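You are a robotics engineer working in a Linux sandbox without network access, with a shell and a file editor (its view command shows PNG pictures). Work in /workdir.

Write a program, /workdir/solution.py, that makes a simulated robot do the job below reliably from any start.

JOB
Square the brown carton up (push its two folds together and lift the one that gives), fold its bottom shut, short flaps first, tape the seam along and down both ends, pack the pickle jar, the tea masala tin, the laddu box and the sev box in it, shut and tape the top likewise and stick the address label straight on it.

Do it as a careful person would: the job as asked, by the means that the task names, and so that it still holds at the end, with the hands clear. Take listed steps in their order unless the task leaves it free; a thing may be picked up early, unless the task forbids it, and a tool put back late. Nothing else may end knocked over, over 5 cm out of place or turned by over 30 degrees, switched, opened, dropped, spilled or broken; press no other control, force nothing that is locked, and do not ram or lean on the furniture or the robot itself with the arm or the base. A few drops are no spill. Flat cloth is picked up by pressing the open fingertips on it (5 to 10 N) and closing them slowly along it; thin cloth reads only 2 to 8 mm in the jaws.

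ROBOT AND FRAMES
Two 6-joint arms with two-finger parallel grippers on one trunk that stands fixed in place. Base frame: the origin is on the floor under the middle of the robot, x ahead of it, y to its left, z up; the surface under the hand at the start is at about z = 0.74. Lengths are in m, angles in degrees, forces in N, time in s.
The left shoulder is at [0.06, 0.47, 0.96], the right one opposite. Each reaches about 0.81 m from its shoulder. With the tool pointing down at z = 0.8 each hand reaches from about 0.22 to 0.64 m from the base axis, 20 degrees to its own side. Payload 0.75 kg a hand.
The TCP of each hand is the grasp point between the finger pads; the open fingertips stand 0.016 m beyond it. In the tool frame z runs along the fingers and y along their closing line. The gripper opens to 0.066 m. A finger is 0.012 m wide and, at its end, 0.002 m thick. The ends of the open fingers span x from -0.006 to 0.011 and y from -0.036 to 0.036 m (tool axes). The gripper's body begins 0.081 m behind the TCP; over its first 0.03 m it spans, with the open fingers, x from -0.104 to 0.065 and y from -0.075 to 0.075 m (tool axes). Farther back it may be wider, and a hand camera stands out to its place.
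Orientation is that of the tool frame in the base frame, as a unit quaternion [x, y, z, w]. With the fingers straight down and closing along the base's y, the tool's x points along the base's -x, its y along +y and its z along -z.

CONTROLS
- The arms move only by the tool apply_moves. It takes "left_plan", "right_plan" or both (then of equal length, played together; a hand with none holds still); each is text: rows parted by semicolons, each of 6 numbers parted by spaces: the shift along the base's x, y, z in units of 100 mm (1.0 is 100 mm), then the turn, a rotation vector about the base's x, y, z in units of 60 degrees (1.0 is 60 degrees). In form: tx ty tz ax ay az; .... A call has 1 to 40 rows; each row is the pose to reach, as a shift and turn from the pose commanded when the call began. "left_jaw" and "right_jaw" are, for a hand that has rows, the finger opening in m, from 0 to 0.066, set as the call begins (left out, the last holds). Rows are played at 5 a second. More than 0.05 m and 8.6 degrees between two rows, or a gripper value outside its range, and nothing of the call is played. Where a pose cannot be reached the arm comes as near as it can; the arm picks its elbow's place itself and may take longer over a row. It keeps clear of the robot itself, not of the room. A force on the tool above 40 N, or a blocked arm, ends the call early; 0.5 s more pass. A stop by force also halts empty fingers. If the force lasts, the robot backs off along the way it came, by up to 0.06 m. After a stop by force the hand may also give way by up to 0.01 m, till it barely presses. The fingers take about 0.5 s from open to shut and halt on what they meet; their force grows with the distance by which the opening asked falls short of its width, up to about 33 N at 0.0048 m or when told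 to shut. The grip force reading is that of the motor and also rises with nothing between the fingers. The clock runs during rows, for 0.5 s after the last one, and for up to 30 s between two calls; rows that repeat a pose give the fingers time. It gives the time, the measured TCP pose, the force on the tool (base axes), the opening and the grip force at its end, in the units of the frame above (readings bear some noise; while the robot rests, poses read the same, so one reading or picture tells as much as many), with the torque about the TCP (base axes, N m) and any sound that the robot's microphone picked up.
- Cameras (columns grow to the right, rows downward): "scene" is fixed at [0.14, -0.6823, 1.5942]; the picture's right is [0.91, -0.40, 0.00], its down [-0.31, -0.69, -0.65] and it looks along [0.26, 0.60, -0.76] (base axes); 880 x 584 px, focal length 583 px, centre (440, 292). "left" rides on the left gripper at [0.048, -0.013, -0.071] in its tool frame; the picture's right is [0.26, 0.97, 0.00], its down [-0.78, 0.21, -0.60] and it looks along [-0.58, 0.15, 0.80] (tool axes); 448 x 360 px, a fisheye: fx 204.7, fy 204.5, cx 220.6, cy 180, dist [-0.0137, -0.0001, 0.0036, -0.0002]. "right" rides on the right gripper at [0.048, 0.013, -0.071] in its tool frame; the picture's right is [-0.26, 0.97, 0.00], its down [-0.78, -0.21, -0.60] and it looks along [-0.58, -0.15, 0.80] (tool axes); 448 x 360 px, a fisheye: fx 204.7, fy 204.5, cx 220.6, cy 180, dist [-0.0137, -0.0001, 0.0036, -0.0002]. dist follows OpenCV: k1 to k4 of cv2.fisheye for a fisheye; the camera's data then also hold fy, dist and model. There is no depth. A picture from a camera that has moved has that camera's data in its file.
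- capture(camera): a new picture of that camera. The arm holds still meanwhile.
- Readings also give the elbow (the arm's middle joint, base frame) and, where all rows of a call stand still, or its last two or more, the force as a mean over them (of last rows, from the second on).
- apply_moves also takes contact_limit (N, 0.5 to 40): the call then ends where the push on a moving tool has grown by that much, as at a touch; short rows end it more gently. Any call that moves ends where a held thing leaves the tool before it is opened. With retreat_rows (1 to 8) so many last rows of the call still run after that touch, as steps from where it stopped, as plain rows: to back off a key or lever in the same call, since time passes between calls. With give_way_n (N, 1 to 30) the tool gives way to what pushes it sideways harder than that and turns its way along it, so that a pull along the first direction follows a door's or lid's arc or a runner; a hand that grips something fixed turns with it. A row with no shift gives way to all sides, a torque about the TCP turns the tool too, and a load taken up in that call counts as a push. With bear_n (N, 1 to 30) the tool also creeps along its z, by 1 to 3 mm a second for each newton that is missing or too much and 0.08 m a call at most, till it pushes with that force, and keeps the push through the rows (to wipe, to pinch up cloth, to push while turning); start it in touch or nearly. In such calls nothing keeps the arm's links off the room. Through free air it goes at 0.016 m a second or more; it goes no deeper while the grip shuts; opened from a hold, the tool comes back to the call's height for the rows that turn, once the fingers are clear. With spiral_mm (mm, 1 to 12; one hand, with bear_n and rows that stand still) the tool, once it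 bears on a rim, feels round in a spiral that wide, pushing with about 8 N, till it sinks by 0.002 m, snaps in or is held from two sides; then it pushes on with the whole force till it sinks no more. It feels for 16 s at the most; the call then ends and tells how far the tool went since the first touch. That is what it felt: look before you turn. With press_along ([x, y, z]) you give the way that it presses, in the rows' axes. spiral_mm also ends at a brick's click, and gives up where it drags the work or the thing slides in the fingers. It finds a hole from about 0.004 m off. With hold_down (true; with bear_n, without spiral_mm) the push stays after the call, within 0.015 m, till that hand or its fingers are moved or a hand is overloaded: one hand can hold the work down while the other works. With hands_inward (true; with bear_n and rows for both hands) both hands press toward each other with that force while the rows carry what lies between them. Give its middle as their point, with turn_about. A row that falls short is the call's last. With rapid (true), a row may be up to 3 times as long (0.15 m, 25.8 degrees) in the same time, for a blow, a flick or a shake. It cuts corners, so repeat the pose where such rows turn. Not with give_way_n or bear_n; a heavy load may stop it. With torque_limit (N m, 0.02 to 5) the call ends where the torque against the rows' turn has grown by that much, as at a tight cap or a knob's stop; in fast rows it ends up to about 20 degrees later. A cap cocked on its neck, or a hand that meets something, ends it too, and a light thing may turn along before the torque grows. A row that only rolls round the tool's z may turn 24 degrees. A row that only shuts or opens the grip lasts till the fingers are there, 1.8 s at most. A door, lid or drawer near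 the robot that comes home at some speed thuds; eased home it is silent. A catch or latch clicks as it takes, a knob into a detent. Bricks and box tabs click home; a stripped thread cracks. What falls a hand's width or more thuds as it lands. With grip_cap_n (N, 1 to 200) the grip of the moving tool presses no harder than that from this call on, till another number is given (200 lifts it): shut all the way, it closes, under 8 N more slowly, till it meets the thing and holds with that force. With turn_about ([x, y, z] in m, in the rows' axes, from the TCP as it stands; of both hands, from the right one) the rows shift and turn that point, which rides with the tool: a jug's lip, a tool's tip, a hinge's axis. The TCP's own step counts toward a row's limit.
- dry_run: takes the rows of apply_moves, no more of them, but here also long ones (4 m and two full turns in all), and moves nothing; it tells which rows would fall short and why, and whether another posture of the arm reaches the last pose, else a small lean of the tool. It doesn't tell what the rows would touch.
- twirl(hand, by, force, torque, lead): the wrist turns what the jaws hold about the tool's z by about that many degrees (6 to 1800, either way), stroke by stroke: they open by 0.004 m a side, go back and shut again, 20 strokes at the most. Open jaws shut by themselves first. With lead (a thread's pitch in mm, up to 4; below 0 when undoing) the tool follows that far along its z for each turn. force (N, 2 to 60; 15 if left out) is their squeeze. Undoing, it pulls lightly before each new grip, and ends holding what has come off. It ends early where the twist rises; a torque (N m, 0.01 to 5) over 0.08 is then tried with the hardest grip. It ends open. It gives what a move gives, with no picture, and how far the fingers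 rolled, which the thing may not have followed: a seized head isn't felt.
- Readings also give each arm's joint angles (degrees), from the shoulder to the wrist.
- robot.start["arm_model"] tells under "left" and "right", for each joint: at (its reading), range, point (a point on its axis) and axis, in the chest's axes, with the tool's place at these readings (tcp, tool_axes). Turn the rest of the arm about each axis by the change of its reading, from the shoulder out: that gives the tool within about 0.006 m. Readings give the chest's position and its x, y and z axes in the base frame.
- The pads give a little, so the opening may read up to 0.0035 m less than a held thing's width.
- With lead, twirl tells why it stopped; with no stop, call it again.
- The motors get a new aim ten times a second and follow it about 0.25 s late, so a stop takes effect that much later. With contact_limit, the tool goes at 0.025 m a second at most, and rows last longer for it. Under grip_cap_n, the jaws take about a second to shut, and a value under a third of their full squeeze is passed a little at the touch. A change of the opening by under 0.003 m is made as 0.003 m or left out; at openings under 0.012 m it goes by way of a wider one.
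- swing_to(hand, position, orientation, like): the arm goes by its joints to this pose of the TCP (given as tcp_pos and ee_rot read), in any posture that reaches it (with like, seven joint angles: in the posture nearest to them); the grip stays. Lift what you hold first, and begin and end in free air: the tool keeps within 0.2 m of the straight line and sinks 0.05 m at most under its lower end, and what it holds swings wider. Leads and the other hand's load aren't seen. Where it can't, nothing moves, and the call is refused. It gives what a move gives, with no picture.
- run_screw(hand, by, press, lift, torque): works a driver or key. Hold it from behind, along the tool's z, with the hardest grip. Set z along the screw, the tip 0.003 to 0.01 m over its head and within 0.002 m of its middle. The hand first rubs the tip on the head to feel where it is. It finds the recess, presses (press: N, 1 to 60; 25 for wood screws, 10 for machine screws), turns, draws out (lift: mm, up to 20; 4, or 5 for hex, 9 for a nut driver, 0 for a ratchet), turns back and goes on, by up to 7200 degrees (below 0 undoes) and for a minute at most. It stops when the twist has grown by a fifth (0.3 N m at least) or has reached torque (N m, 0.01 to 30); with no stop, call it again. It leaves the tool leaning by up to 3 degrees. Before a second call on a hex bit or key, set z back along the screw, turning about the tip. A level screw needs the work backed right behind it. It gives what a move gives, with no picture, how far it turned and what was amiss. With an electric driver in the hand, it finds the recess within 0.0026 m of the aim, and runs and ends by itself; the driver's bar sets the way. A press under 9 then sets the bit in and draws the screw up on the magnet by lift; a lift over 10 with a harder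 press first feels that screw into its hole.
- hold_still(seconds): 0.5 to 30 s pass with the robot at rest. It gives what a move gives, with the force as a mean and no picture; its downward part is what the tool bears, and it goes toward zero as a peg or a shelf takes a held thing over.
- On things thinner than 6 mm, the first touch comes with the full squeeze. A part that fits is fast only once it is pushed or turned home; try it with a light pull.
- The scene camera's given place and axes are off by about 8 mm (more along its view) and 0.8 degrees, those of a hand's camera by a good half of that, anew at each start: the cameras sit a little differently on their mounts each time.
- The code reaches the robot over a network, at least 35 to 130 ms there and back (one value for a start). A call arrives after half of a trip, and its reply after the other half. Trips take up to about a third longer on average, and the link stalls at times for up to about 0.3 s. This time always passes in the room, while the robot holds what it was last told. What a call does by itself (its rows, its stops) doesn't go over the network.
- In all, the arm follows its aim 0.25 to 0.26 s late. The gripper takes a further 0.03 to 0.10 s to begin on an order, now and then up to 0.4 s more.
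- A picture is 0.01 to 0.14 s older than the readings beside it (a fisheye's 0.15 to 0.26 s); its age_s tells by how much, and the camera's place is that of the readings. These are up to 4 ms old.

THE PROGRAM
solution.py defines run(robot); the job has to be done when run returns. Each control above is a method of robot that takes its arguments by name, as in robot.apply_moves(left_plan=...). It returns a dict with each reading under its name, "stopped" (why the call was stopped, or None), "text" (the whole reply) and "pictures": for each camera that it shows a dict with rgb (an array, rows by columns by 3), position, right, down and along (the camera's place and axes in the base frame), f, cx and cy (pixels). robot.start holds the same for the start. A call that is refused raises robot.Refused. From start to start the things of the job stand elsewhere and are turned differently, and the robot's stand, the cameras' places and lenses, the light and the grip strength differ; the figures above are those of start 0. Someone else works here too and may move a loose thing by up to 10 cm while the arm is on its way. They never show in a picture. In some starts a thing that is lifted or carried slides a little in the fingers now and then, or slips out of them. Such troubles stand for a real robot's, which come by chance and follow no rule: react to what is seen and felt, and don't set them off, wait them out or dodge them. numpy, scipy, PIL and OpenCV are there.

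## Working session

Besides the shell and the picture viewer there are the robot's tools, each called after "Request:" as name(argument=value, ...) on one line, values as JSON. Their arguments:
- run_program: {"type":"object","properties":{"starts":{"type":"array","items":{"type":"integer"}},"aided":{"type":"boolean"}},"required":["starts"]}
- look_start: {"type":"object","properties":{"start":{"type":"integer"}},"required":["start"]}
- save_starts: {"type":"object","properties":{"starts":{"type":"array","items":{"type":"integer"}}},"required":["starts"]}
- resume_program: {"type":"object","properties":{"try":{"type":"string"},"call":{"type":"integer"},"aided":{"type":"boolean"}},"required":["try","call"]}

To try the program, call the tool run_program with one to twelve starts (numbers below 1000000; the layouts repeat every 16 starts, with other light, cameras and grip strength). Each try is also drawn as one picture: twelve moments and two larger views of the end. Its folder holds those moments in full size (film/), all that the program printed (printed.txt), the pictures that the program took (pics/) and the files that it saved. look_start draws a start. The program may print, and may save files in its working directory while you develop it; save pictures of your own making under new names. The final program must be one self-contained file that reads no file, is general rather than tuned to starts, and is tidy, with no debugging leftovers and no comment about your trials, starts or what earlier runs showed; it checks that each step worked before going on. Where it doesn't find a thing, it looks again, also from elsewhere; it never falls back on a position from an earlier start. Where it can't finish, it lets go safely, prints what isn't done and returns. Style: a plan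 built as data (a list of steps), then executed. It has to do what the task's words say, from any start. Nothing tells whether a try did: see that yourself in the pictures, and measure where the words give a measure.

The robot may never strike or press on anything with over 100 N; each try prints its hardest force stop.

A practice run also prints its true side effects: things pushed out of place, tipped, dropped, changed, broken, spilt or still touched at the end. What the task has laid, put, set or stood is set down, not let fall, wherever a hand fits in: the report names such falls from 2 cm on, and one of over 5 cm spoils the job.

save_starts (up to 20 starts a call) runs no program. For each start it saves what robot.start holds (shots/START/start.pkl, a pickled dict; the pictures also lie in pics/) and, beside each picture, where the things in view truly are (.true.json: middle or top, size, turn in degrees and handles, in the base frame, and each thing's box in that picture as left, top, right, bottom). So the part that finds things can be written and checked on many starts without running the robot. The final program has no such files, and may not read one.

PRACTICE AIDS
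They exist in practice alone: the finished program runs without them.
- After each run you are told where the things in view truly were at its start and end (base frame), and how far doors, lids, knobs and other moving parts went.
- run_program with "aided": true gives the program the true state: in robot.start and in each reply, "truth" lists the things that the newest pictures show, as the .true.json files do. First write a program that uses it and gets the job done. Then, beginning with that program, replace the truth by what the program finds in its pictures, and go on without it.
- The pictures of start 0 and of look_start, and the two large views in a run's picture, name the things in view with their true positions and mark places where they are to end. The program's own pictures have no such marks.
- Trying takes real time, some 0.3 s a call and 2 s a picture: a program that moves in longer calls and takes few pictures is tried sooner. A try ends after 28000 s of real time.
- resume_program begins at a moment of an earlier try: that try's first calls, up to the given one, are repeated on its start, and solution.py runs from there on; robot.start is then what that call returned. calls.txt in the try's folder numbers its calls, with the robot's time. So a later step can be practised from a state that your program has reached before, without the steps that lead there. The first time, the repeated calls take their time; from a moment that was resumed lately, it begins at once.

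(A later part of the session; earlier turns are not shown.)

```bash
cd /workdir; cat src/a_base.py src/b_arm.py src/c_rig.py
```

```text
"""Squares up a flat carton, tapes its bottom, packs it, tapes its top and labels it."""
import cv2
import numpy as np
from scipy import ndimage
from scipy.optimize import least_squares
from scipy.spatial.transform import Rotation

TABLE = 0.74
X, Y, Z = np.eye(3)
HANDS = ("left", "right")


class Failure(Exception):
    """A step did not work and could not be put right."""


# ---------------------------------------------------------------- geometry

def vec(*values):
    return np.array(values, float)


def unit(v):
    return np.asarray(v, float) / np.linalg.norm(v)


def rotation(vector):
    return cv2.Rodrigues(np.array(vector, float))[0]


def turn(axis, degrees):
    return rotation(unit(axis) * np.radians(degrees))


def rotvec(matrix):
    return Rotation.from_matrix(matrix).as_rotvec()


def wrap(degrees, period=360.0):
    return (degrees + period / 2) % period - period / 2


def heading(v):
    return np.degrees(np.arctan2(v[1], v[0]))


class Pose:
    """A rigid frame: origin p and axes R (columns)."""

    def __init__(self, p=(0, 0, 0), R=None):
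        self.p = np.array(p, float)
        self.R = np.eye(3) if R is None else np.array(R, float)

    def __matmul__(self, other):
        if isinstance(other, Pose):
            return Pose(self.p + self.R @ other.p, self.R @ other.R)
        return np.asarray(other, float) @ self.R.T + self.p

    def inv(self):
        return Pose(-self.R.T @ self.p, self.R.T)

    def shifted(self, by):
        return Pose(self.p + by, self.R)

    def ahead(self, distance):
        return Pose(self.p + distance * self.R[:, 2], self.R)

    def turned(self, axis, degrees, about=None):
        about = self.p if about is None else about
        R = turn(axis, degrees)
        return Pose(about + R @ (self.p - about), R @ self.R)

    def nudged(self, six):
        return Pose(self.p + six[:3], rotation(six[3:6]) @ self.R)

    def to(self, other):
        return np.r_[other.p - self.p, rotvec(other.R @ self.R.T)]

    def gap(self, other):
        six = self.to(other)
        return np.linalg.norm(six[:3]), np.degrees(np.linalg.norm(six[3:]))


def flat_pose(x, y, yaw, z=TABLE):
    return Pose((x, y, z), turn(Z, yaw))


def tool(point, along, closing):
    """The tool frame at a point, its fingers along one direction and closing along another."""
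    z = unit(along)
    y = unit(closing - np.dot(closing, z) * z)
    return Pose(point, np.column_stack([np.cross(y, z), y, z]))


# ---------------------------------------------------------------- cameras

class View:
    """A picture with its lens and the pose of its camera."""

    def __init__(self, picture):
        self.rgb = np.asarray(picture["rgb"])
        axes = np.column_stack([picture["right"], picture["down"], picture["along"]])
        self.pose = Pose(picture["position"], Rotation.from_matrix(axes).as_matrix())
        self.focal = vec(picture["f"], picture.get("fy", picture["f"]))
        self.centre = vec(picture["cx"], picture["cy"]) - 0.5
        self.dist = np.asarray(picture["dist"]) if picture.get("model") == "fisheye" else None

    def _bend(self, angle):
        return angle * (1 + sum(k * angle ** (2 * i + 2) for i, k in enumerate(self.dist)))

    def project(self, points, pose=None):
        q = (pose or self.pose).inv() @ points
        if self.dist is None:
            return q[..., :2] / np.maximum(q[..., 2:], 1e-3) * self.focal + self.centre
        r = np.maximum(np.linalg.norm(q[..., :2], axis=-1, keepdims=True), 1e-9)
        angle = np.minimum(np.arctan2(r, q[..., 2:]), 1.7)
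        return q[..., :2] / r * self._bend(angle) * self.focal + self.centre

    def rays(self, pixels):
        m = (np.asarray(pixels, float) - self.centre) / self.focal
        if self.dist is None:
            d = np.concatenate([m, np.ones_like(m[..., :1])], -1)
        else:
            r = np.maximum(np.linalg.norm(m, axis=-1, keepdims=True), 1e-9)
            angle = r.copy()
            for _ in range(5):
                angle += r - self._bend(angle)
            d = np.concatenate([m / r * np.sin(angle), np.cos(angle)], -1)
        return (d / np.linalg.norm(d, axis=-1, keepdims=True)) @ self.pose.R.T

    def on_level(self, pixels, z):
        d = self.rays(pixels)
        return self.pose.p + d * (z - self.pose.p[2]) / np.minimum(d[..., 2:], -1e-3)


# ---------------------------------------------------------------- arms

UPPER_ARM, FOREARM, HAND_LENGTH = vec(0.05955, 0, 0.3), 0.3, 0.1997
JOINT_RANGE = np.array([[-175, 175], [-104, 70], [2, 178], [-175, 175], [-105, 126], [-175, 175]], float)
TOOL_AXES = np.column_stack([-Z, Y, X])
SIDE = {"left": 1.0, "right": -1.0}
HAND_CORNERS = np.array([(x, y, z) for x in (-0.104, 0.065) for y in (-0.075, 0.075) for z in (-0.081, -0.16)]
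                        + [(0, -0.036, 0.016), (0, 0.036, 0.016)])


def shoulder(hand):
    return vec(0.06, 0.47 * SIDE[hand], 0.96)


def chain(hand, q):
    """The points and axes of the six joints, and the tool's pose, at joint angles q."""
    s = -SIDE[hand]
    R = turn(Z, s * q[0])
    axes = [s * Z, R[:, 1], R[:, 1]]
    R = R @ turn(Y, q[1])
    elbow = shoulder(hand) + R @ UPPER_ARM
    R = R @ turn(Y, q[2] - 90)
    wrist = elbow + FOREARM * R[:, 0]
    axes.append(s * R[:, 0])
    R = R @ turn(X, s * q[3])
    axes.append(R[:, 1])
    R = R @ turn(Y, q[4]) @ turn(X, s * q[5])
    axes.append(s * R[:, 0])
    points = np.array([shoulder(hand)] * 2 + [elbow] + [wrist] * 3)
    return points, np.array(axes), Pose(wrist + HAND_LENGTH * R[:, 0], R @ TOOL_AXES)


def joints_for(hand, pose, near=None):
    """Joint angles for a tool pose, in the posture nearest to the given one, and the reach to spare."""
    s = -SIDE[hand]
    d = pose.p - HAND_LENGTH * pose.R[:, 2] - shoulder(hand)
    upper = np.linalg.norm(UPPER_ARM)
    spare = upper + FOREARM - np.linalg.norm(d)
    span = min(np.linalg.norm(d), upper + FOREARM - 1e-6)
    lean = np.degrees(np.arctan2(UPPER_ARM[0], UPPER_ARM[2]))
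    rise = np.degrees(np.arctan2(d[2], np.hypot(d[0], d[1])))
    at_shoulder = np.degrees(np.arccos((upper ** 2 + span ** 2 - FOREARM ** 2) / (2 * upper * span)))
    at_elbow = np.degrees(np.arccos((upper ** 2 + FOREARM ** 2 - span ** 2) / (2 * upper * FOREARM)))
    arm = [s * heading(d), 90 - rise - at_shoulder - lean, 180 - at_elbow + lean]
    W = (turn(Z, heading(d)) @ turn(Y, arm[1] + arm[2] - 90)).T @ pose.R @ TOOL_AXES.T
    roll, twist = np.degrees(np.arctan2(W[1, 0], -W[2, 0])), np.degrees(np.arctan2(W[0, 1], W[0, 2]))
    bend = np.degrees(np.arccos(np.clip(W[0, 0], -1, 1)))
    options = [vec(*arm, s * roll, bend, s * twist), vec(*arm, s * wrap(roll + 180), -bend, s * wrap(twist + 180))]
    if near is None:
        return options[0], spare
    return min(options, key=lambda q: np.abs(q - near).sum()), spare


def jacobian(hand, q, point=None):
    """How a point of the tool shifts and turns per degree of each joint."""
    points, axes, pose = chain(hand, q)
    return np.radians(np.c_[np.cross(axes, (pose.p if point is None else point) - points), axes].T)


class ArmErrors:
    """What lies between an arm's readings and the truth: the joints' zeros and the camera's seat."""

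    SPREAD = np.r_[1.5, 0.4, 0.6, 3.0, 3.0, 4.0, [0.004] * 3, [0.008] * 3]

    def __init__(self, hand, values=None):
        self.hand = hand
        self.values = np.zeros(12) if values is None else values

    def true_pose(self, read, q):
        return chain(self.hand, q + self.values[:6])[2] @ chain(self.hand, q)[2].inv() @ read

    def read_pose(self, pose, q):
        return chain(self.hand, q - self.values[:6])[2] @ chain(self.hand, q)[2].inv() @ pose

    def true_camera(self, read, q):
        nominal = chain(self.hand, q)[2]
        return chain(self.hand, q + self.values[:6])[2] @ (nominal.inv() @ read).nudged(self.values[6:])


def friction_band(q):
    """How far each joint's order must lead its angle, in degrees, to move it backward and forward."""
    lever = (np.linalg.norm(UPPER_ARM) * np.sin(np.radians(q[1] + 11.2)) + FOREARM * np.sin(np.radians(q[1] + q[2]))) / 0.55
    half = vec(0.25, 0.4 + 1.0 * lever, 0.55, 0.22, 0.3, 0.2)
    middle = vec(0, -0.6 * lever, 0, 0, 0, 0)
    return middle - half, middle + half


class Rig:
    """Moves the two arms along paths given in true coordinates, and takes pictures."""

    def __init__(self, robot):
        self.robot = robot
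        self.state = robot.start
        self.errors = {hand: ArmErrors(hand) for hand in HANDS}
        self.aim, self.wish, self.lead = {}, {}, {hand: np.zeros(6) for hand in HANDS}
        for hand in HANDS:
            self.sync(hand)

    def read(self, hand):
        return Pose(self.state[hand + "_tcp_pos"], Rotation.from_quat(self.state[hand + "_ee_rot"]).as_matrix())

    def joints(self, hand):
        return np.delete(np.array(self.state[hand + "_joint angles"], float), 2)

    def width(self, hand):
        return self.state[hand + "_width"]

    def force(self, hand):
        return np.array(self.state[hand + "_ft_force"], float)

    def pose(self, hand):
        """Where the tool truly is."""
        return self.errors[hand].true_pose(self.read(hand), self.joints(hand))

    def goal(self, hand):
        """Where the tool was last told to be."""
        return chain(hand, self.wish[hand] + self.errors[hand].values[:6])[2]

    def sync(self, hand):
        """Takes the arm's present place as the one it was told, so that the next move makes up for the rest."""
        self.wish[hand] = joints_for(hand, self.read(hand), self.joints(hand))[0]
        self.aim[hand] = chain(hand, self.wish[hand] + self.lead[hand])[2]

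    def move(self, left=None, right=None, speed=0.12, spin=35.0, jaws=None, rest=0, by_joints=False, free=True,
             **options):
        """Takes the hands through waypoints in step with each other. Returns why it stopped early, if it did.

        free names the hands that end in free air (True: all that move)."""
        ways = {hand: [way] if isinstance(way, Pose) else list(way)
                for hand, way in zip(HANDS, (left, right)) if way is not None}
        free = list(ways) if free is True else free or ()
        for hand in jaws or ():
            ways.setdefault(hand, [self.goal(hand)])
        count = max(len(way) for way in ways.values())
        ways = {hand: [self.goal(hand)] + way + [way[-1]] * (count - len(way)) for hand, way in ways.items()}
        rows = self._orders(self._paced(ways, min(speed / 5, 0.04), min(spin / 5, 7.0), by_joints))
        rows += [rows[-1]] * rest
        options.update({hand + "_jaw": float(np.clip(width, 0, 0.066)) for hand, width in (jaws or {}).items()})
        size = int(np.ceil(len(rows) / np.ceil(len(rows) / 40)))
        for first in range(0, len(rows), size):
            stopped = self._play(rows[first:first + size], options)
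            if stopped:
                return stopped
        LOG('   mv', self.robot.n, *[(h[0], (self.goal(h).to(self.pose(h)) * np.repeat([1000, 57.3], 3)).round(0).astype(int).tolist(), self.force(h).round(0).astype(int).tolist()) for h in ways])
        for hand in free:
            self.sync(hand)
        return None

    def settle(self, left=None, right=None, within=0.002, tries=3, **options):
        """Moves to poses in free air and corrects till the hands are there."""
        targets = {hand: pose for hand, pose in zip(HANDS, (left, right)) if pose is not None}
        stopped = self.move(**targets, rest=1, **options)
        for _ in range(tries):
            off = {hand: pose for hand, pose in targets.items()
                   if (np.array(self.pose(hand).gap(pose)) > (within, 600 * within)).any()}
            if stopped or not off:
                break
            stopped = self.move(**off, speed=0.04, rest=1)
        return stopped

    def _paced(self, ways, stride, swing, by_joints):
        """True joint angles at even paces along the ways."""
        dense = {hand: [way[0]] for hand, way in ways.items()}
        for hand, way in ways.items():
            q = self.wish[hand] + self.errors[hand].values[:6]
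            for b in way[1:]:
                start, q = q, joints_for(hand, b, q)[0]
                parts = np.linspace(0, 1, 25)[1:] if by_joints else [1.0]
                dense[hand] += [chain(hand, start + t * (q - start))[2] if t < 1 else b for t in parts]
        costs = np.max([[max(a.gap(b)[0] / stride, a.gap(b)[1] / swing, 1e-6) for a, b in zip(way, way[1:])]
                        for way in dense.values()], axis=0)
        clock = np.r_[0, np.cumsum(costs)]
        ticks = np.linspace(0, clock[-1], int(np.ceil(clock[-1])) + 1)[1:]
        paces = {hand: [self.wish[hand] + self.errors[hand].values[:6]] for hand in ways}
        for place in np.interp(ticks, clock, np.arange(len(clock))):
            for hand, way in dense.items():
                i = min(int(place), len(way) - 2)
                pose = way[i].nudged((place - i) * way[i].to(way[i + 1]))
                q, spare = joints_for(hand, pose, paces[hand][-1])
                if (spare < 0.004 or (q < JOINT_RANGE[:, 0] + 3).any() or (q > JOINT_RANGE[:, 1] - 3).any()
                        or np.abs(q - paces[hand][-1]).max() > 45):
                    raise Failure(f"the {hand} arm can't follow its path {q.round(0)} {spare:.3f}")
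                paces[hand].append(q)
        return paces

    def _orders(self, paces):
        """Rows of (pose to order, angles wished, lead), with each joint led by what its friction takes."""
        rows = [{hand: (self.aim[hand], self.wish[hand], self.lead[hand]) for hand in paces}]
        for k in range(1, len(next(iter(paces.values())))):
            row = {}
            for hand, angles in paces.items():
                wish = angles[k] - self.errors[hand].values[:6]
                lead = np.clip(rows[-1][hand][2] + 4 * (angles[k] - angles[k - 1]), *friction_band(wish))
                row[hand] = (chain(hand, wish + lead)[2], wish, lead)
            last = rows[-1]
            parts = int(np.max([np.array(last[hand][0].gap(row[hand][0])) / (0.048, 8.3) for hand in row])) + 1
            rows += [{hand: (last[hand][0].nudged(t * last[hand][0].to(row[hand][0])), *row[hand][1:]) for hand in row}
                     for t in np.arange(1, parts + 1) / parts]
        return rows[1:]

    def _play(self, rows, options):
        scale = np.repeat([10.0, 3 / np.pi], 3)
        plans = {hand + "_plan": ";".join(" ".join(f"{v:.5f}" for v in self.aim[hand].to(row[hand][0]) * scale)
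                                          for row in rows) for hand in rows[0]}
        self.state = self.robot.apply_moves(**plans, **options)
        stopped = self.state["stopped"]
        for hand, last in rows[-1].items():
            self.aim[hand], self.wish[hand], self.lead[hand] = last
            if stopped:
                self.lead[hand] = np.zeros(6)
                self.sync(hand)
        return stopped

    def view(self, camera):
        view = View(self.robot.capture(camera=camera)["pictures"][camera])
        if camera in HANDS:
            view.read, view.joints = view.pose, self.joints(camera)
            view.pose = self.errors[camera].true_camera(view.read, view.joints)
        return view
```

```bash
cd /workdir; cat src/d_edges.py src/e_flat.py
```

```text
# ---------------------------------------------------------------- edges in pictures

def sample(image, pixels):
    return ndimage.map_coordinates(image, [pixels[..., 1], pixels[..., 0]], order=1, mode="nearest")


def inside_picture(view, pixels, margin=3):
    height, width = view.rgb.shape[:2]
    return ((pixels >= margin) & (pixels <= vec(width - 1 - margin, height - 1 - margin))).all(-1)


def dark_areas(view, level=70):
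    """Where the fingers, the arms and the rim of the lens hide the scene."""
    dark = (cv2.GaussianBlur(view.rgb, (0, 0), 1.0)[..., 0] < level).astype(np.uint8)
    dark = cv2.morphologyEx(dark, cv2.MORPH_OPEN, np.ones((7, 7), np.uint8))
    return cv2.dilate(dark, np.ones((7, 7), np.uint8)).astype(np.float32)


def spread(segments, pitch=0.008, trim=0.004):
    """Points along segments (start, end, inward direction), each with its tangent and inward direction."""
    rows = []
    for a, b, inward in segments:
        length = np.linalg.norm(b - a)
        for t in np.linspace(trim, length - trim, max(2, int(length / pitch))):
            rows.append([a + (b - a) * t / length, (b - a) / length, inward])
    return np.array(rows)


def trace(view, image, marks, reach, hidden=None, line=False):
    """Looks across each mark for a fall of the image from its inner to its outer side, or for a thin valley.

    Returns the pixel found, the normal there and the strength of the find (0 where it is hidden)."""
    at = view.project(marks[:, 0])
    tangent = view.project(marks[:, 0] + 0.001 * marks[:, 1]) - at
    tangent /= np.linalg.norm(tangent, axis=1, keepdims=True) + 1e-9
    normal = tangent[:, ::-1] * vec(1, -1)
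    inward = view.project(marks[:, 0] + 0.001 * marks[:, 2]) - at
    normal *= np.where((normal * inward).sum(1) > 0, -1.0, 1.0)[:, None]
    steps = np.arange(-reach - 4, reach + 4.01, 0.5)
    across = at[:, None] + steps[None, :, None] * normal[:, None]
    profile = np.mean([sample(image, across + k * tangent[:, None]) for k in (-2, -1, 0, 1, 2)], axis=0)
    if line:
        response = ndimage.gaussian_filter1d(profile, 3.0, order=2, axis=1) * 30
    else:
        response = -ndimage.gaussian_filter1d(profile, 2.0, order=1, axis=1) * 6
    weighted = response * (np.abs(steps) <= reach) * (1 - 0.4 * (steps / reach) ** 2)
    best = np.clip(weighted.argmax(1), 1, len(steps) - 2)
    low, mid, high = (response[np.arange(len(best)), best + k] for k in (-1, 0, 1))
    offset = steps[best] + 0.5 * np.clip(0.5 * (low - high) / np.minimum(low - 2 * mid + high, -1e-9), -1, 1)
    found = at + offset[:, None] * normal
    seen = inside_picture(view, found) & (mid >= low) & (mid >= high)
    if hidden is not None:
        seen &= (sample(hidden, found) < 0.1) & (sample(hidden, at) < 0.1)
    return found, normal, np.where(seen, mid, 0.0)


# ---------------------------------------------------------------- the flat carton and the calibration on it

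LENGTH, WIDTH, HEIGHT, FLAP, BOARD = 0.21, 0.14, 0.096, 0.07, 0.004


def card_colour(view):
    """1 where the picture has the colour of brown card, else 0."""
    r, g, b = np.moveaxis(cv2.GaussianBlur(view.rgb, (0, 0), 1.0).astype(np.float32), 2, 0)
    total = r + g + b + 30
    return (((r - g) / total > 0.03) & ((g - b) / total > 0.025) & ((g - b) / total < 0.15)).astype(np.float32)


def from_above(view, image, z, centre, half, pitch):
    """The image laid on a level, rows along x and columns along y; 0 outside the picture."""
    xs, ys = (centre[i] + np.arange(-half[i], half[i] + 1e-9, pitch) for i in (0, 1))
    points = np.stack(np.broadcast_arrays(xs[:, None], ys[None, :], z), -1)
    pixels = view.project(points).astype(np.float32)
    return cv2.remap(image, pixels[..., 0], pixels[..., 1], cv2.INTER_LINEAR), points


def flat_marks():
    """The outline and the creases of the flat carton's upper layer; x runs along it from the short wall."""
    def at(u, v):
        return vec(u, v, min(0.0125, 0.0076 + (u + 0.175) / 28))
    edges = [(at(-0.1746, -0.044), at(-0.1746, 0.044), X), (at(0.175, -0.044), at(0.175, 0.044), -X)]
    lines = []
    for s in (-1, 1):
        edges += [(at(-0.172, s * 0.1145), at(-0.038, s * 0.1145), -s * Y),
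                  (at(-0.032, s * 0.118), at(0.172, s * 0.118), -s * Y),
                  (at(-0.172, s * 0.05), at(-0.172, s * 0.114), X),
                  (at(0.1717, s * 0.05), at(0.1717, s * 0.118), -X)]
        lines += [(at(-0.172, s * 0.0439), at(-0.038, s * 0.0439), Y),
                  (at(-0.032, s * 0.0478), at(0.172, s * 0.0478), Y),
                  (at(-0.035, s * 0.05), at(-0.035, s * 0.112), X)]
    return spread(edges), spread(lines)


def placed(marks, pose):
    return np.stack([pose @ marks[:, 0], marks[:, 1] @ pose.R.T, marks[:, 2] @ pose.R.T], 1)


def search_flat(view):
    """The flat carton's rough pose by its colour and size, and how well they match (1 at best)."""
    pitch = 0.006
    evidence = (2 * card_colour(view) - 1) * (1 - dark_areas(view))
    plan, points = from_above(view, evidence, TABLE + 0.01, (0.42, 0.0), (0.45, 0.55), pitch)
    grid = np.stack(np.meshgrid(*[np.arange(-40, 41) * pitch] * 2, indexing="ij"), -1)
    best = (-1.0, None)
    for yaw in range(-140, -39, 4):
        outside = (np.abs(grid @ turn(Z, yaw)[:2, :2]) - (0.175, 0.117)).max(-1)
        template = (outside < 0).astype(np.float32) - ((outside > 0) & (outside < 0.025))
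        score = cv2.filter2D(plan, -1, template / np.abs(template).sum(), borderType=cv2.BORDER_CONSTANT)
        i, j = np.unravel_index(score.argmax(), score.shape)
        if score[i, j] > best[0]:
            best = (score[i, j], flat_pose(*points[i, j, :2], yaw))
    return best[1], best[0]


def resect_flat(view, carton):
    """The camera's pose in the flat carton's frame and that pose's covariance, or None."""
    edges, lines = (placed(marks, carton) for marks in flat_marks())
    rgb, hidden, first = view.rgb.astype(np.float32), dark_areas(view), view.pose
    chroma = 500 * (rgb[..., 0] - rgb[..., 1]) / (rgb.sum(2) + 30)
    for reach in (18, 12, 7, 4, 3, 2.5):
        if reach > 3:
            finds = [(edges, *trace(view, chroma, edges, reach, hidden), 12)]
        else:
            finds = [(edges, *trace(view, rgb[..., 0] - 0.5 * rgb[..., 2], edges, reach, hidden), 12),
                     (lines, *trace(view, rgb.mean(2), lines, reach, hidden, line=True), 3)]
        marks, found, normal = (np.concatenate([f[k][f[3] > f[4]] for f in finds]) for k in range(3))

        def misfit(six):
            gaps = ((view.project(marks[:, 0], first.nudged(six)) - found) * normal).sum(1)
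            return np.r_[gaps, six * np.repeat([12, 3], 3) * reach]
        fit = least_squares(misfit, first.to(view.pose), loss="cauchy", f_scale=reach / 6, x_scale=0.01)
        view.pose = first.nudged(fit.x)
    seen, view.pose = view.pose, first
    if (np.abs(fit.fun[:-6]) < 0.7).sum() < 110:
        return None
    axes = np.kron(np.eye(2), carton.R)
    return carton.inv() @ seen, axes.T @ np.linalg.inv(fit.jac.T @ fit.jac) @ axes * 0.25


def solve_errors(sightings, carton):
    """The errors of both arms and the carton's pose that explain the sightings, and each one's misfit."""
    floor = np.diag([0.0004 ** 2] * 3 + [0.0012 ** 2] * 3)
    weights = [np.linalg.inv(np.linalg.cholesky(s["covariance"] + floor)) for s in sightings]

    def unpack(x):
        errors = {hand: ArmErrors(hand, x[12 * i:12 * i + 12] * ArmErrors.SPREAD) for i, hand in enumerate(HANDS)}
        return errors, carton.nudged(vec(x[24], x[25], 0, 0, 0, 5 * x[26]) * 0.05)

    def misfit(x):
        errors, pose = unpack(x)
        return np.concatenate([w @ s["camera"].to(pose.inv() @ errors[s["hand"]].true_camera(s["read"], s["joints"]))
                               for w, s in zip(weights, sightings)] + [x])
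    fit = least_squares(misfit, np.zeros(27), loss="soft_l1", f_scale=2.0, max_nfev=25)
    return *unpack(fit.x), np.linalg.norm(fit.fun[:-27].reshape(-1, 6), axis=1)


def sight_flat(view, hand):
    rough, score = search_flat(view)
    result = resect_flat(view, rough) if score > 0.35 else None
    if result is None:
        return None
    return dict(hand=hand, read=view.read, joints=view.joints, camera=result[0], covariance=result[1], rough=rough)


def survey_poses(hand, target, mount, count):
    """Tool poses that look at a target from many sides and so tell most about the arm's errors."""
    gaze = mount.R @ unit(vec(0, -0.3, 1))
    toward = heading(target - shoulder(hand))
    choices = []
    for lean, swing, roll, distance in np.array(np.meshgrid(
            (10, 30, 50), range(-120, 121, 40), range(-120, 121, 30), (0.22, 0.3))).reshape(4, -1).T:
        R = turn(Z, toward + swing) @ turn(Y, 90 - lean) @ turn(X, roll - swing) @ TOOL_AXES
        pose = Pose(target - R @ (distance * gaze + mount.p), R)
        q, spare = joints_for(hand, pose)
        body = pose @ HAND_CORNERS
        if (spare > 0.02 and abs(q[3]) < 80 and abs(q[5]) < 125 and 25 < q[4] < 105 and (R @ gaze)[2] < -0.7
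                and body[:, 2].min() > 0.87 and (body[:, 0] - 0.5 * (body[:, 2] - TABLE)).max() < 0.48
                and body[:, 0].min() > 0.17):
            effect = np.c_[jacobian(hand, q, pose @ mount.p), np.kron(np.eye(2), R)] * ArmErrors.SPREAD
            choices.append((pose, q, effect / np.repeat([0.0015, 0.003], 3)[:, None]))
    known, chosen = np.eye(12), []
    for _ in range(count):
        choice = choices.pop(int(np.argmax([np.linalg.slogdet(known + c[2].T @ c[2])[1] for c in choices])))
        known += choice[2].T @ choice[2]
        chosen.append(choice)
    return [c[0] for c in sorted(chosen, key=lambda c: c[1][5] + 0.5 * c[1][3])]


def parked(hand):
    return tool(vec(0.33, 0.43 * SIDE[hand], 1.02), -Z, Y)


def calibrate(rig):
    """Looks at the flat carton from many sides with both hands and sets the arms' errors. Returns its pose."""
    sightings, carton = [], None
    mounts = {hand: rig.read(hand).inv() @ View(rig.robot.start["pictures"][hand]).pose for hand in HANDS}
    rig.move(left=parked("left"), right=tool(vec(0.33, -0.08, 1.02), -Z, Y), speed=0.2, by_joints=True, rest=1)
    carton, score = search_flat(rig.view("right"))
    for hand in ("right", "left"):
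        for pose in survey_poses(hand, carton.p, mounts[hand], 7):
            rig.move(**{hand: pose}, speed=0.2, spin=40, by_joints=True, rest=2)
            sighting = sight_flat(rig.view(hand), hand)
            if sighting:
                sightings.append(sighting)
        rig.move(**{hand: parked(hand)}, speed=0.2, spin=40, by_joints=True)
    rig.errors, carton, misfits = solve_errors(sightings, carton)
    LOG('calibrated', carton.p, heading(carton.R[:, 0]), misfits.round(1), [rig.errors[h].values for h in HANDS])
    return carton
```

```bash
cd /workdir; cat dev/harness.py dev/e_7.py dev/e_9.py dev/mk.py dev/fake.py dev/show.py
```

```text
# ================= dev harness (not in the final program)
import pickle, json, time, traceback, os, sys
np.set_printoptions(precision=4, suppress=True, linewidth=200)


class Spy:
    def __init__(self, robot):
        self._r = robot
        self.start = robot.start
        self.Refused = robot.Refused
        self.n = globals().get('RESUME_CALL', 0)
        self.last = robot.start
        self.truth = {t['name']: t for t in robot.start.get('truth', [])}
        self.f = open('log.pkl', 'wb')
        self.tag = ''

    def __getattr__(self, name):
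        def call(**kw):
            self.n += 1
            r = getattr(self._r, name)(**kw)
            if 'time_s' in r and 'left_tcp_pos' in r:
                self.last = r
            for t in r.get('truth', []) or []:
                self.truth[t['name']] = t
            self.fresh = r.get('truth', []) or []
            rec = {k: v for k, v in r.items() if k != 'pictures'}
            pickle.dump(dict(n=self.n, name=name, kw=kw, reply=rec, tag=self.tag,
                             state={k: v for k, v in self.last.items() if k not in ('pictures', 'text', 'truth', 'arm_model')}), self.f)
            self.f.flush()
            if r.get('stopped'):
                LOG(f'  [{self.n}] stopped:', r['stopped'])
            extra = {k: v for k, v in r.items() if any(w in k for w in ('sound', 'heard', 'short', 'note'))}
            if extra:
                LOG(f'  [{self.n}]', extra)
            return r
        return call


_logf = None


def LOG(*a):
    global _logf
    if _logf is None:
        _logf = open('log.txt', 'w')
    print(*a, file=_logf, flush=True)


def save_state(robot, **things):
    """Keeps what the program knows, for resume_program from this call."""
    def enc(o):
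        if isinstance(o, Rig):
            return {k: v for k, v in o.__dict__.items() if k not in ('robot', 'state')}
        return o
    import copyreg
    sys.modules['solmod'] = _module()
    pickle.dump({k: _plain(enc(v)) for k, v in things.items()}, open(f'state_{robot.n}.pkl', 'wb'))
    LOG('== state saved at call', robot.n, robot.tag, 't', robot.last['time_s'])


def _module():
    import types
    return types.ModuleType('solmod')


def _plain(o):
    if isinstance(o, dict):
        return {k: _plain(v) for k, v in o.items()}
    if isinstance(o, (list, tuple)):
        return type(o)(_plain(v) for v in o)
    if hasattr(o, '__dict__') and type(o).__name__ in globals() and not isinstance(o, np.ndarray):
        return {'__cls__': type(o).__name__, **{k: _plain(v) for k, v in o.__dict__.items() if k not in ('robot', 'state', 'rig')}}
    return o


def _live(o):
    if isinstance(o, dict):
        d = {k: _live(v) for k, v in o.items() if k != '__cls__'}
        if '__cls__' in o:
            obj = object.__new__(globals()[o['__cls__']]); obj.__dict__.update(d); return obj
        return d
    if isinstance(o, (list, tuple)):
        return type(o)(_live(v) for v in o)
    return o


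def load_state(rig):
    d = _live(pickle.load(open(f'/workdir/runs/{RESUME_TRY}/state_{RESUME_CALL}.pkl', 'rb')))
    rig.__dict__.update(d.pop('rig'))
    return d


def mount_of(rig, h):
    return Pose(vec(0.048, -0.013 * SIDE[h], -0.071), np.column_stack([vec(0.26 * SIDE[h], 0.97, 0), vec(-0.78, 0.21 * SIDE[h], -0.6), vec(-0.58, 0.15 * SIDE[h], 0.8)]))


def look_pose(h, target, along, closing, dist, up=0.25):
    R = tool(vec(0, 0, 0), along, closing).R
    M = mount_of(None, h)
    return Pose(target - R @ (dist * unit(M.R @ vec(0, -up, 1)) + M.p), R)


_oldview = Rig.view


def _view(self, camera):
    v = _oldview(self, camera)
    os.makedirs('v', exist_ok=True)
    pickle.dump(_plain(v), open(f'v/{self.robot.n:04d}_{camera}.pkl', 'wb'))
    return v


Rig.view = _view


def TR(robot, *words):
    out = []
    for n, t in robot.truth.items():
        if not words or any(w in n for w in words):
            out.append(n.replace('brown carton', 'C') + ':' + (str(t['now']) if 'now' in t else str(t.get('centre', t.get('top'))) + f"/{t.get('yaw')}/{t.get('tilt', '')}"))
    LOG('   truth', '; '.join(out))


def box_from_truth(T):
    """Box frame (x left->right wall, z to top flaps, front wall at +y) and squareness from a truth list."""
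    T = {t['name'].replace('brown carton', '').strip(): t for t in T if 'brown carton' in t['name']}
    th0 = T['left wall']['now'] if 'left wall' in T else 180 - T['back wall']['now'] if 'back wall' in T else 90.
    def pts(th):
        c, s = np.cos(np.radians(th)), np.sin(np.radians(th))
        W = {'front': vec(-0.07 * c, 0.07 * s + 0.002, 0), 'back': vec(0.07 * c, -0.07 * s - 0.002, 0),
             'left': vec(-0.105 - 0.002 * s, -0.002 * c, 0), 'right': vec(0.105 + 0.002 * s, 0.002 * c, 0)}
        out = []
        for n, t in T.items():
            w = n.split()
            if n == '': out.append((W['front'], t['centre']))
            elif w[-1] == 'wall': out.append((W[w[0]], t['centre']))
            elif w[-1] == 'flap': out.append((W[w[0]] + Z * (0.048 if w[0] in ('front', 'back') else 0.044) * (1 if w[1] == 'top' else -1), t['pivot']))
        return np.array([o[0] for o in out]), np.array([o[1] for o in out])
    a, b = pts(th0)
    if len(a) < 3: return None, th0, {}
    R = Rotation.align_vectors(b - b.mean(0), a - a.mean(0))[0].as_matrix()
    return Pose(b.mean(0) - R @ a.mean(0), R), th0, {''.join(x[0] for x in n.split()[:2]).replace('ba', 'k'): t['now'] for n, t in T.items() if 'flap' in n}


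def BOX(rig, tag='', cams=('scene',)):
    T = {}
    for cam in cams:
        rig.view(cam)
        T.update({t['name']: t for t in rig.robot.fresh})
    B, th, flaps = box_from_truth(list(T.values()))
    if B is not None:
        LOG(f'  BOX {tag} [{rig.robot.n}] p', B.p.round(4), 'x', round(heading(B.R[:, 0]), 1), round(np.degrees(np.arcsin(B.R[2, 0])), 1), 'z up', round(np.degrees(np.arccos(np.clip(B.R[2, 2], -1, 1))), 1), 'th', th, flaps)
    return B, th, flaps
def tip_pose(C,u,z,lean,offset,v=0.0,sway=0.0):
    """closing along u; lean>0 puts the hand toward +u; the tip point at `offset` along +u of the tool is at (u,z)."""
    R=C.R@turn(X,sway)@turn(Y,lean); T=tool(C@vec(u,v,z),R@-Z,R@-X)
    return T.shifted(T.R@vec(0,offset,-0.016))
def cs(a): return np.cos(np.radians(a)),np.sin(np.radians(a))
def run(robot):
    robot=Spy(robot); rig=Rig(robot); S=load_state(rig); C=S['C']
    def tips(w=0.033): LOG('   tips',((C.inv()@(rig.pose('left')@vec(0,-0.002,0.016)))*1000).round(1),((C.inv()@(rig.pose('right')@vec(0,-w,0.016)))*1000).round(1))
    C=C@Pose((0.0045,0,0)); bias=np.zeros(2)
    def left(du,z): return tip_pose(C,-0.175+du,0.0036+z+bias[0],-30,0.002)
    def hook(th,sq,lift):
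        c,s=cs(th); F=vec(0.21+0.14*c,0.14*s); F=F-sq*unit(F)
        return tip_pose(C,-0.175+F[0],0.004+F[1]+lift+bias[1],6,0.033)
    def tip(h): return C.inv()@(rig.pose(h)@vec(0,-0.002 if h=='left' else -0.033,0.016))
    rig.move(left=left(-0.015,0.07),right=hook(2,-0.015,0.07),by_joints=True,jaws={'left':0,'right':0.066})
    for k in range(4):
        rig.move(left=left(-0.02,0.008),right=hook(2,-0.02,0.008),speed=0.06,rest=1)
        rig.move(left=left(-0.01,0.002),right=hook(2,-0.01,0.002),speed=0.03,rest=1)
        rig.move(left=left(-0.002,0.0),right=hook(2,-0.002,0),speed=0.03,rest=1,free=False); tips()
        e=vec(tip('left')[2]-0.0036,tip('right')[2]-0.009)
        if np.abs(e).max()<0.001: break
        bias-=0.8*e
    BOX(rig,'touch')
    save_state(robot,rig=rig,C=C,bias=bias)
    for part in (((2,0.004,0.002,0.004),(4,0.008,0.008,0.008),(6,0.012,0.008,0.01)),((12,0.013,0.003,0.011),),((25,0.013,0.002,0.011),),((45,0.009,0.001,0.007),(60,0.006,0,0.005),(75,0.004,0,0.004))):
        rig.move(left=[left(p[3],0.0) for p in part],right=[hook(*p[:3]) for p in part],speed=0.03,rest=1,free=False); tips(); B,th,_=BOX(rig)
    if th<30: return
    rig.move(right=[hook(65,0.003,0),hook(52,0,0),hook(48,-0.01,0.015)],speed=0.05,rest=1); B,th,_=BOX(rig,'rest')
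    save_state(robot,rig=rig,C=C)
    A0=(C.inv()@B.p)[0]-0.105-0.07*cs(th)[0]; Lu=A0+0.065*cs(th)[0]-0.004*cs(th)[1]
    def pair(t,sq):
        c,s=cs(t); L=vec(Lu,0.004+0.065*s+0.004*c); A=Lu-0.065*c+0.004*s
        K=vec(A+0.21+0.14*c+0.004*(1+c)/s,0.008+0.14*s); O=K-0.035*0.707/s*vec(c,s); d=unit(K-L)
        L=L+sq*vec(1,0); O=O-sq*d
        return tip_pose(C,*L,-np.interp(t,[55,110],[45,62]),0.002),tip_pose(C,*O,45,0.0175)
    def go(part,**k):
        P=[pair(*x) for x in part]; return rig.move(left=[p[0] for p in P],right=[p[1] for p in P],**k)
    go([(th,-0.02)],jaws={'right':0.035},speed=0.08,rest=1)
    for goal in (100,106,112):
        go([(th,0.002)]+[(t,0.004) for t in np.linspace(th+3,goal,6)],speed=0.04,rest=2,free=False); tips(0.0175); BOX(rig,f'push {goal}')
        go([(goal-11,0.002),(goal-22,0),(goal-22,-0.012)],speed=0.04,rest=2); B,th,_=BOX(rig,'rest')
    save_state(robot,rig=rig,C=C,B=B)
exec(open('/workdir/dev/e_7.py').read().split('def run')[0])
def run(robot):
    robot=Spy(robot); rig=Rig(robot); S=load_state(rig); C=S['C']; bias=S['bias']
    def tips(w=0.033): LOG('   tips',((C.inv()@(rig.pose('left')@vec(0,-0.002,0.016)))*1000).round(1),((C.inv()@(rig.pose('right')@vec(0,-w,0.016)))*1000).round(1))
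    def left(du,z): return tip_pose(C,-0.175+du,0.0036+z+bias[0],-30,0.002)
    def hook(th,sq,lift):
        c,s=cs(th); F=vec(0.21+0.14*c,0.14*s); F=F-sq*unit(F)
        return tip_pose(C,-0.175+F[0],0.004+F[1]+lift+bias[1],np.interp(th,[25,90],[6,30]),0.033)
    part=((2,0.004,0.002,0.004),(4,0.008,0.008,0.008),(6,0.012,0.008,0.01),(12,0.013,0.003,0.011),(25,0.009,0.002,0.008))
    rig.move(left=[left(p[3],0.0) for p in part],right=[hook(*p[:3]) for p in part],speed=0.03,rest=1,free=False); tips(); B,th,_=BOX(rig)
    part=((40,0.005,0,0.004),(55,0.003,-0.001,0.002),(68,0.002,-0.003,0.001),(78,0.002,-0.006,0.001))
    rig.move(left=[left(p[3],0.0) for p in part],right=[hook(*p[:3]) for p in part],speed=0.04,rest=1,free=False); tips(); B,th,_=BOX(rig)
    save_state(robot,rig=rig,C=C,bias=bias)
    rig.move(left=[left(-0.02,0.03),left(-0.11,0.13)],speed=0.1); B,th,_=BOX(rig,'left off')
    for goal in (100,120,128):
        rig.move(right=[hook(t,0,-0.006) for t in np.linspace(th+3,goal,4)],speed=0.04,rest=2,free=False); tips(); B,th,_=BOX(rig,f'push {goal}')
    rig.move(right=[hook(t,0,0) for t in (120,110,100,90)],speed=0.04,rest=2,free=False); tips(); BOX(rig,'back')
    rig.move(right=[hook(82,0,0.003),hook(78,0,0.04)],speed=0.04,rest=2); B,th,_=BOX(rig,'rest')
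    rig.state=robot.hold_still(seconds=10); B,th,_=BOX(rig,'wait')
    save_state(robot,rig=rig,C=C,B=B)
import sys,glob
src=''.join(open(f).read() for f in sorted(glob.glob('/workdir/src/[a-z]_*.py')))
if len(sys.argv)>1:
    src+=open('/workdir/dev/harness.py').read()+'\n\n'
    for a in sys.argv[2:]: src+=a+'\n'
    src+=open(sys.argv[1]).read()
open('/workdir/solution.py','w').write(src)
compile(src,'solution.py','exec')
# runs solution.py against an ideal kinematic robot (no contacts, blank pictures), to catch path errors before a real try
import sys,os,pickle,glob,numpy as np
from scipy.spatial.transform import Rotation
g={'__name__':'sol'}; os.makedirs('/workdir/tmp/fake',exist_ok=True); os.chdir('/workdir/tmp/fake')
exec(compile(open('/workdir/solution.py').read(),'solution.py','exec'),g)
def readlog(run):
    out=[];f=open(run+'/log.pkl','rb')
    while True:
        try: out.append(pickle.load(f))
        except EOFError: return out
class Fake:
    class Refused(Exception): pass
    def __init__(s):
        st=g['RESUME_TRY'].split('start')[1] if 'RESUME_TRY' in g else '0'
        s.start=pickle.load(open(f'/workdir/shots/{int(st)%16}/start.pkl','rb')); s.pics=s.start['pictures']; s.truth=[]
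        if 'RESUME_TRY' in g:
            L=[r for r in readlog('/workdir/runs/'+g['RESUME_TRY']) if r['n']<=g['RESUME_CALL']]
            s.start={**s.start,**L[-1]['state']}
            T={t['name']:t for r in L for t in r['reply'].get('truth',[]) or []}; s.truth=list(T.values()); s.start['truth']=s.truth
        s.st={k:v for k,v in s.start.items() if k!='pictures'}; s.st['stopped']=None; s.st['text']=''; s.rows=0
    def apply_moves(s,**k):
        for h in ('left','right'):
            if h+'_jaw' in k: s.st[h+'_width']=k[h+'_jaw']
            if h+'_plan' not in k: continue
            rows=np.array([r.split() for r in k[h+'_plan'].split(';')],float)/np.repeat([10,3/np.pi],3)
            P=g['Pose'](s.st[h+'_tcp_pos'],Rotation.from_quat(s.st[h+'_ee_rot']).as_matrix()); q=np.delete(s.st[h+'_joint angles'],2)
            P=getattr(s,h,P)
            for r in rows: Q=P.nudged(r); q=g['joints_for'](h,Q,q)[0]
            setattr(s,h,Q); s.st[h+'_tcp_pos']=list(Q.p); s.st[h+'_ee_rot']=list(Rotation.from_matrix(Q.R).as_quat()); s.st[h+'_joint angles']=list(np.insert(q,2,0))
        s.st['time_s']+=len(rows)/5+0.5
        return dict(s.st)
    def capture(s,camera): return dict(pictures={camera:s.pics[camera]},truth=s.truth)
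    def hold_still(s,seconds): return dict(s.st)
f=Fake(); t0=f.st['time_s']; g['run'](f); print('fake ok, sim s',round(f.st['time_s']-t0))
# usage: show.py [run] [first] [last] [cols] [scale] ; contact sheet of the program's pictures
from util import *
import argparse
p=argparse.ArgumentParser(); p.add_argument('-r',default=None); p.add_argument('-a',type=int,default=0); p.add_argument('-b',type=int,default=99999)
p.add_argument('-c',type=int,default=4); p.add_argument('-s',type=float,default=1.0); p.add_argument('-k',default=''); p.add_argument('-crop',default=None); p.add_argument('-n',default=None); p.add_argument('-o',default='a')
a=p.parse_args()
run=lastrun() if a.r is None else sorted(glob.glob('/workdir/runs/'+a.r+'*'))[0]
ims=[]
for f in sorted(glob.glob(run+'/v/*.pkl')):
    name=os.path.basename(f)[:-4]; n=int(name[:4])
    if a.a<=n<=a.b and a.k in name and (a.n is None or n in map(int,a.n.split(','))):
        im=pickle.load(open(f,'rb'))['rgb']
        if 'scene' in name:
            if a.crop: x0,y0,x1,y1=map(int,a.crop.split(',')); im=im[y0:y1,x0:x1]
            k=min(448/im.shape[1],360/im.shape[0])*a.s
        else: k=a.s
        im=cv2.resize(im,None,fx=k,fy=k,interpolation=cv2.INTER_CUBIC if k>1 else cv2.INTER_AREA)
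        cv2.putText(im,name,(3,12),0,0.45,(255,255,0),1); ims.append(im)
sheet(ims,a.c,f'/workdir/tmp/{a.o}.png'); print(run,len(ims))
```

View /workdir/start0/pics/000_scene.png

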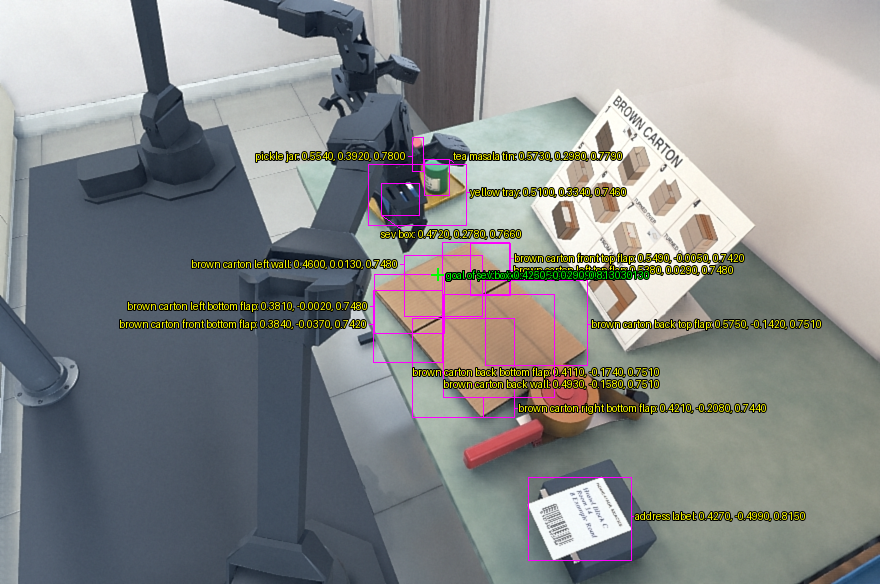

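```bash
cd /workdir; cat runs/028_start1/log.txt | cut -c1-200; ls runs/028_start1 runs/028_start1/v; cat dev/e_5.py dev/gunlib.py dev/lay.py; python3 -c "
import json,glob
for t in json.load(open(glob.glob('shots/1/pics/*scene.true.json')[0])): print(t)
" | cut -c1-330
```

```text
   mv 45 ('l', [2, 7, -2, 0, 0, 1], [2, 5, 1]) ('r', [6, -9, -2, -1, 0, 0], [-1, -8, -2])
   tips [-174.4    2.3    1.8] [162.3   5.3  61.8]
  BOX  [46] p [ 0.4025 -0.0102  0.7724] x -89.6 -0.1 z up 90.0 th 24.3 {'lt': 0.0, 'lb': 0.0, 'bb': 0.0, 'bt': 0.0, 'ft': 0.1, 'fb': 0.1}
   mv 47 ('l', [0, 5, -2, 0, 1, 0], [3, 2, -3]) ('r', [5, 2, 9, 1, 0, -1], [-7, -9, 13])
   tips [-178.7    0.1    1.4] [ 59.6   5.1 142.5]
  BOX  [48] p [0.4016 0.0422 0.8126] x -89.1 -0.4 z up 90.2 th 79.3 {'lb': 0.0, 'lt': 0.0, 'bb': 0.0, 'bt': 0.0, 'fb': 0.1, 'ft': 0.1}
== state saved at call 48  t 80.8
   mv 49 ('l', [2, 0, 1, 0, 0, 0], [3, -1, -2])
  BOX left off [50] p [0.4017 0.0433 0.8125] x -89.0 -0.1 z up 90.1 th 79.7 {'bb': 0.0, 'bt': 0.0, 'lt': 0.0, 'lb': 0.0, 'fb': 0.1, 'ft': 0.1}
   mv 51 ('r', [4, 4, 8, 1, -1, -1], [-3, -3, 8])
   tips [-285.2    0.9  134.5] [  6.4   3.9 143.2]
  BOX push 100 [52] p [0.4012 0.0695 0.8125] x -89.1 0.1 z up 90.0 th 101.1 {'bb': 0.0, 'bt': 0.0, 'lt': 0.0, 'lb': 0.0, 'fb': 0.1, 'ft': 0.1}
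   mv 53 ('r', [1, 5, 6, 1, 0, 0], [-2, -2, 6])
   tips [-285.5    0.7  134.7] [-40.6   1.1 125.3]
  BOX push 120 [54] p [0.4008 0.093  0.803 ] x -89.0 0.0 z up 90.0 th 122.0 {'bb': 0.0, 'bt': 0.0, 'rt': 0.0, 'lt': 0.0, 'lb': 0.0, 'fb': 0.1, 'ft': 0.1}
   mv 55 ('r', [-1, 3, -1, 0, 0, 0], [-3, -2, 3])
   tips [-285.5    0.5  135. ] [-53.9  -0.7 107.7]
  BOX push 128 [56] p [0.4011 0.0938 0.7941] x -90.1 -0.0 z up 90.0 th 134.2 {'bb': 0.0, 'bt': 0.0, 'rt': 0.0, 'lb': 0.0, 'lt': 0.0, 'fb': 0.1, 'ft': 0.1}
   mv 57 ('r', [2, 2, 1, 0, 0, -1], [4, 4, 2])
   tips [-285.6    0.3  135.1] [ 32.8   1.6 144.9]
  BOX back [58] p [0.4011 0.0484 0.8135] x -90.5 0.1 z up 90.1 th 95.8 {'bb': 0.0, 'bt': 0.0, 'lb': 0.0, 'lt': 0.0, 'fb': 0.1, 'ft': 0.1}
   mv 59 ('r', [4, 1, -2, 0, 0, -1], [0, 0, -2])
  BOX rest [60] p [0.401  0.0275 0.8125] x -90.6 0.0 z up 90.1 th 78.5 {'bb': 0.0, 'bt': 0.0, 'lb': 0.0, 'lt': 0.0, 'fb': 0.1, 'ft': 0.1}
  BOX wait [62] p [0.401  0.0275 0.8125] x -90.6 0.0 z up 90.1 th 78.5 {'bt': 0.0, 'bb': 0.0, 'lb': 0.0, 'lt': 0.0, 'ft': 0.1, 'fb': 0.1}
== state saved at call 62  t 107.4
runs/028_start1:
calls.txt
film
film.png
log.pkl
log.txt
pics
printed.txt
solution.py
state_48.pkl
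state_62.pkl
v

runs/028_start1/v:
0046_scene.pkl
0048_scene.pkl
0050_scene.pkl
0052_scene.pkl
0054_scene.pkl
0056_scene.pkl
0058_scene.pkl
0060_scene.pkl
0062_scene.pkl
exec(open('/workdir/dev/gunlib.py').read())
def run(robot):
    robot=Spy(robot); rig=Rig(robot); S=load_state(rig); C=S['C']
    G=flat_pose(0.446,-0.28,-7,0.769)@Pose((0.139,-0.055,0))
    H=G@tool(vec(-0.188,0.038,-0.006),turn(Y,-30)@-Z,-Y)
    Gh=H.inv()@G
    def gun(): rig.view('right'); return gun_truth(robot,rig,Gh)
    LOG(joints_for('right',H))
    rig.move(right=H.ahead(-0.12),by_joints=True,speed=0.2,spin=40,jaws={'right':0.05})
    rig.move(right=H.ahead(-0.04),rest=1); rig.move(right=H,speed=0.05,rest=1); gun()
    rig.move(jaws={'right':0},rest=5,free=False); gun()
    rig.move(right=H.shifted(Z*0.03),speed=0.04,rest=2); gun()
    rig.move(right=H.shifted(Z*0.15),speed=0.08,rest=2); h,d=gun()
    e=Gh.R.T@d; Gh=Gh@Pose((-0.188,0.038,0),turn(Y,-np.degrees(np.arctan2(e[2],e[0]))))@Pose((0.188,-0.038,0))
    Gh=Gh.shifted(h-Gh@vec(-0.233,0.038,0)); gun()
    def at(p,lean,trav=-X):
        x=-Z*np.cos(np.radians(lean))-trav*np.sin(np.radians(lean)); z=np.cross(Z,trav)
        return Pose(p,np.column_stack([x,np.cross(z,x),z]))@Gh.inv()
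    P=vec(0.46,-0.08,0.83)
    LOG(joints_for('right',at(P,0)))
    rig.move(right=rig.goal('right').shifted(Z*0.1))
    rig.move(right=at(P,0),by_joints=True,speed=0.1,spin=25,rest=2); gun(); rig.view('scene')
    save_state(robot,rig=rig,C=C,G=G,Gh=Gh)
    rig.move(right=at(P+Z*0.03,40),speed=0.1,spin=25,rest=2); gun()
    rig.move(right=at(P+Z*0.06,75),speed=0.1,spin=25,rest=2); gun(); rig.view('scene')
    rig.move(right=at(P,0),speed=0.1,spin=25,rest=2); gun()
def gun_truth(robot,rig,Gh):
    t=robot.truth['red tape gun']; T=rig.pose('right')
    h=T.inv()@np.array(t['handles'][0]); c=T.inv()@np.array(t['centre']); d=c-h
    e=Gh.R.T@d
    LOG('  gun: handle err',((Gh.inv()@h-vec(-0.233,0.038,0))*1000).round(0),'yaw',round(heading(e)-10.3,1),'pitch',np.degrees(np.arctan2(e[2],e[0])).round(1),'w',rig.width('right'),'F',rig.force('right'),rig.state['right_torque'])
    return h,d
from calfit import *
ims=[]
for s in range(16):
    T={}
    for k in (s,s+16):
        for n,t in truth(k).items(): T.setdefault(n,t)
    try: C=cframe(T)
    except KeyError:
        t=T['brown carton']; C=flat_pose(*(np.array(t['centre'][:2])+0.07*(turn(Z,t['yaw'])@X)[:2]),t['yaw'])
    out=f'{s:2d} C {C.p[0]:.2f},{C.p[1]:.2f} yaw {heading(C.R[:,0]):.0f} '
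    im=np.full((330,500,3),255,np.uint8)
    px=lambda p:(int((0.62-p[1])*400),int((0.85-p[0])*400))
    def rect(P,a,b,col): cv2.polylines(im,[np.array([px(P@vec(i*a/2,j*b/2,0)) for i,j in((1,1),(1,-1),(-1,-1),(-1,1))])],True,col,1)
    rect(C,0.35,0.236,(150,90,0)); cv2.putText(im,str(s),(5,15),0,0.5,(0,0,0))
    for n,col in (('pickle jar',(255,0,0)),('tea masala tin',(0,150,0)),('laddu box',(255,0,255)),('sev box',(0,0,255)),('yellow tray',(200,180,0)),('address label',(0,0,0)),('red tape gun',(255,0,0))):
        if n in T:
            t=T[n]; p=C.inv()@np.array(t['centre']); P=flat_pose(*t['centre'][:2],t['yaw'])
            if 'gun' in n:
                G=P@Pose((0.139,-0.055,0)); cv2.circle(im,px(G@vec(-.107,.06,0)),21,col); cv2.circle(im,px(G.p),5,col); rect(G@Pose((-.23,.038,0)),.12,.022,col)
                p=C.inv()@(G@vec(-.107,.06,0)); out+=f' roll {p[0]-0.175:.3f},{p[1]:.2f}'
            elif 'jar' in n or 'tin' in n:
                cv2.circle(im,px(P.p),11,col); out+=f' {n[-3:]} {-p[0]-0.175:.3f},{p[1]:.3f}'
            else: rect(P,*t['size'][:2],col)
    for x in (0.17,0.4,0.6): cv2.line(im,px((x,.6)),px((x,-.6)),(220,220,220))
    for y in (-.47,.47): cv2.circle(im,px((.06,y)),6,(0,0,0),-1)
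    ims.append(im); print(out)
sheet(ims,4,'tmp/a.png',0.9)
time_s
things
```

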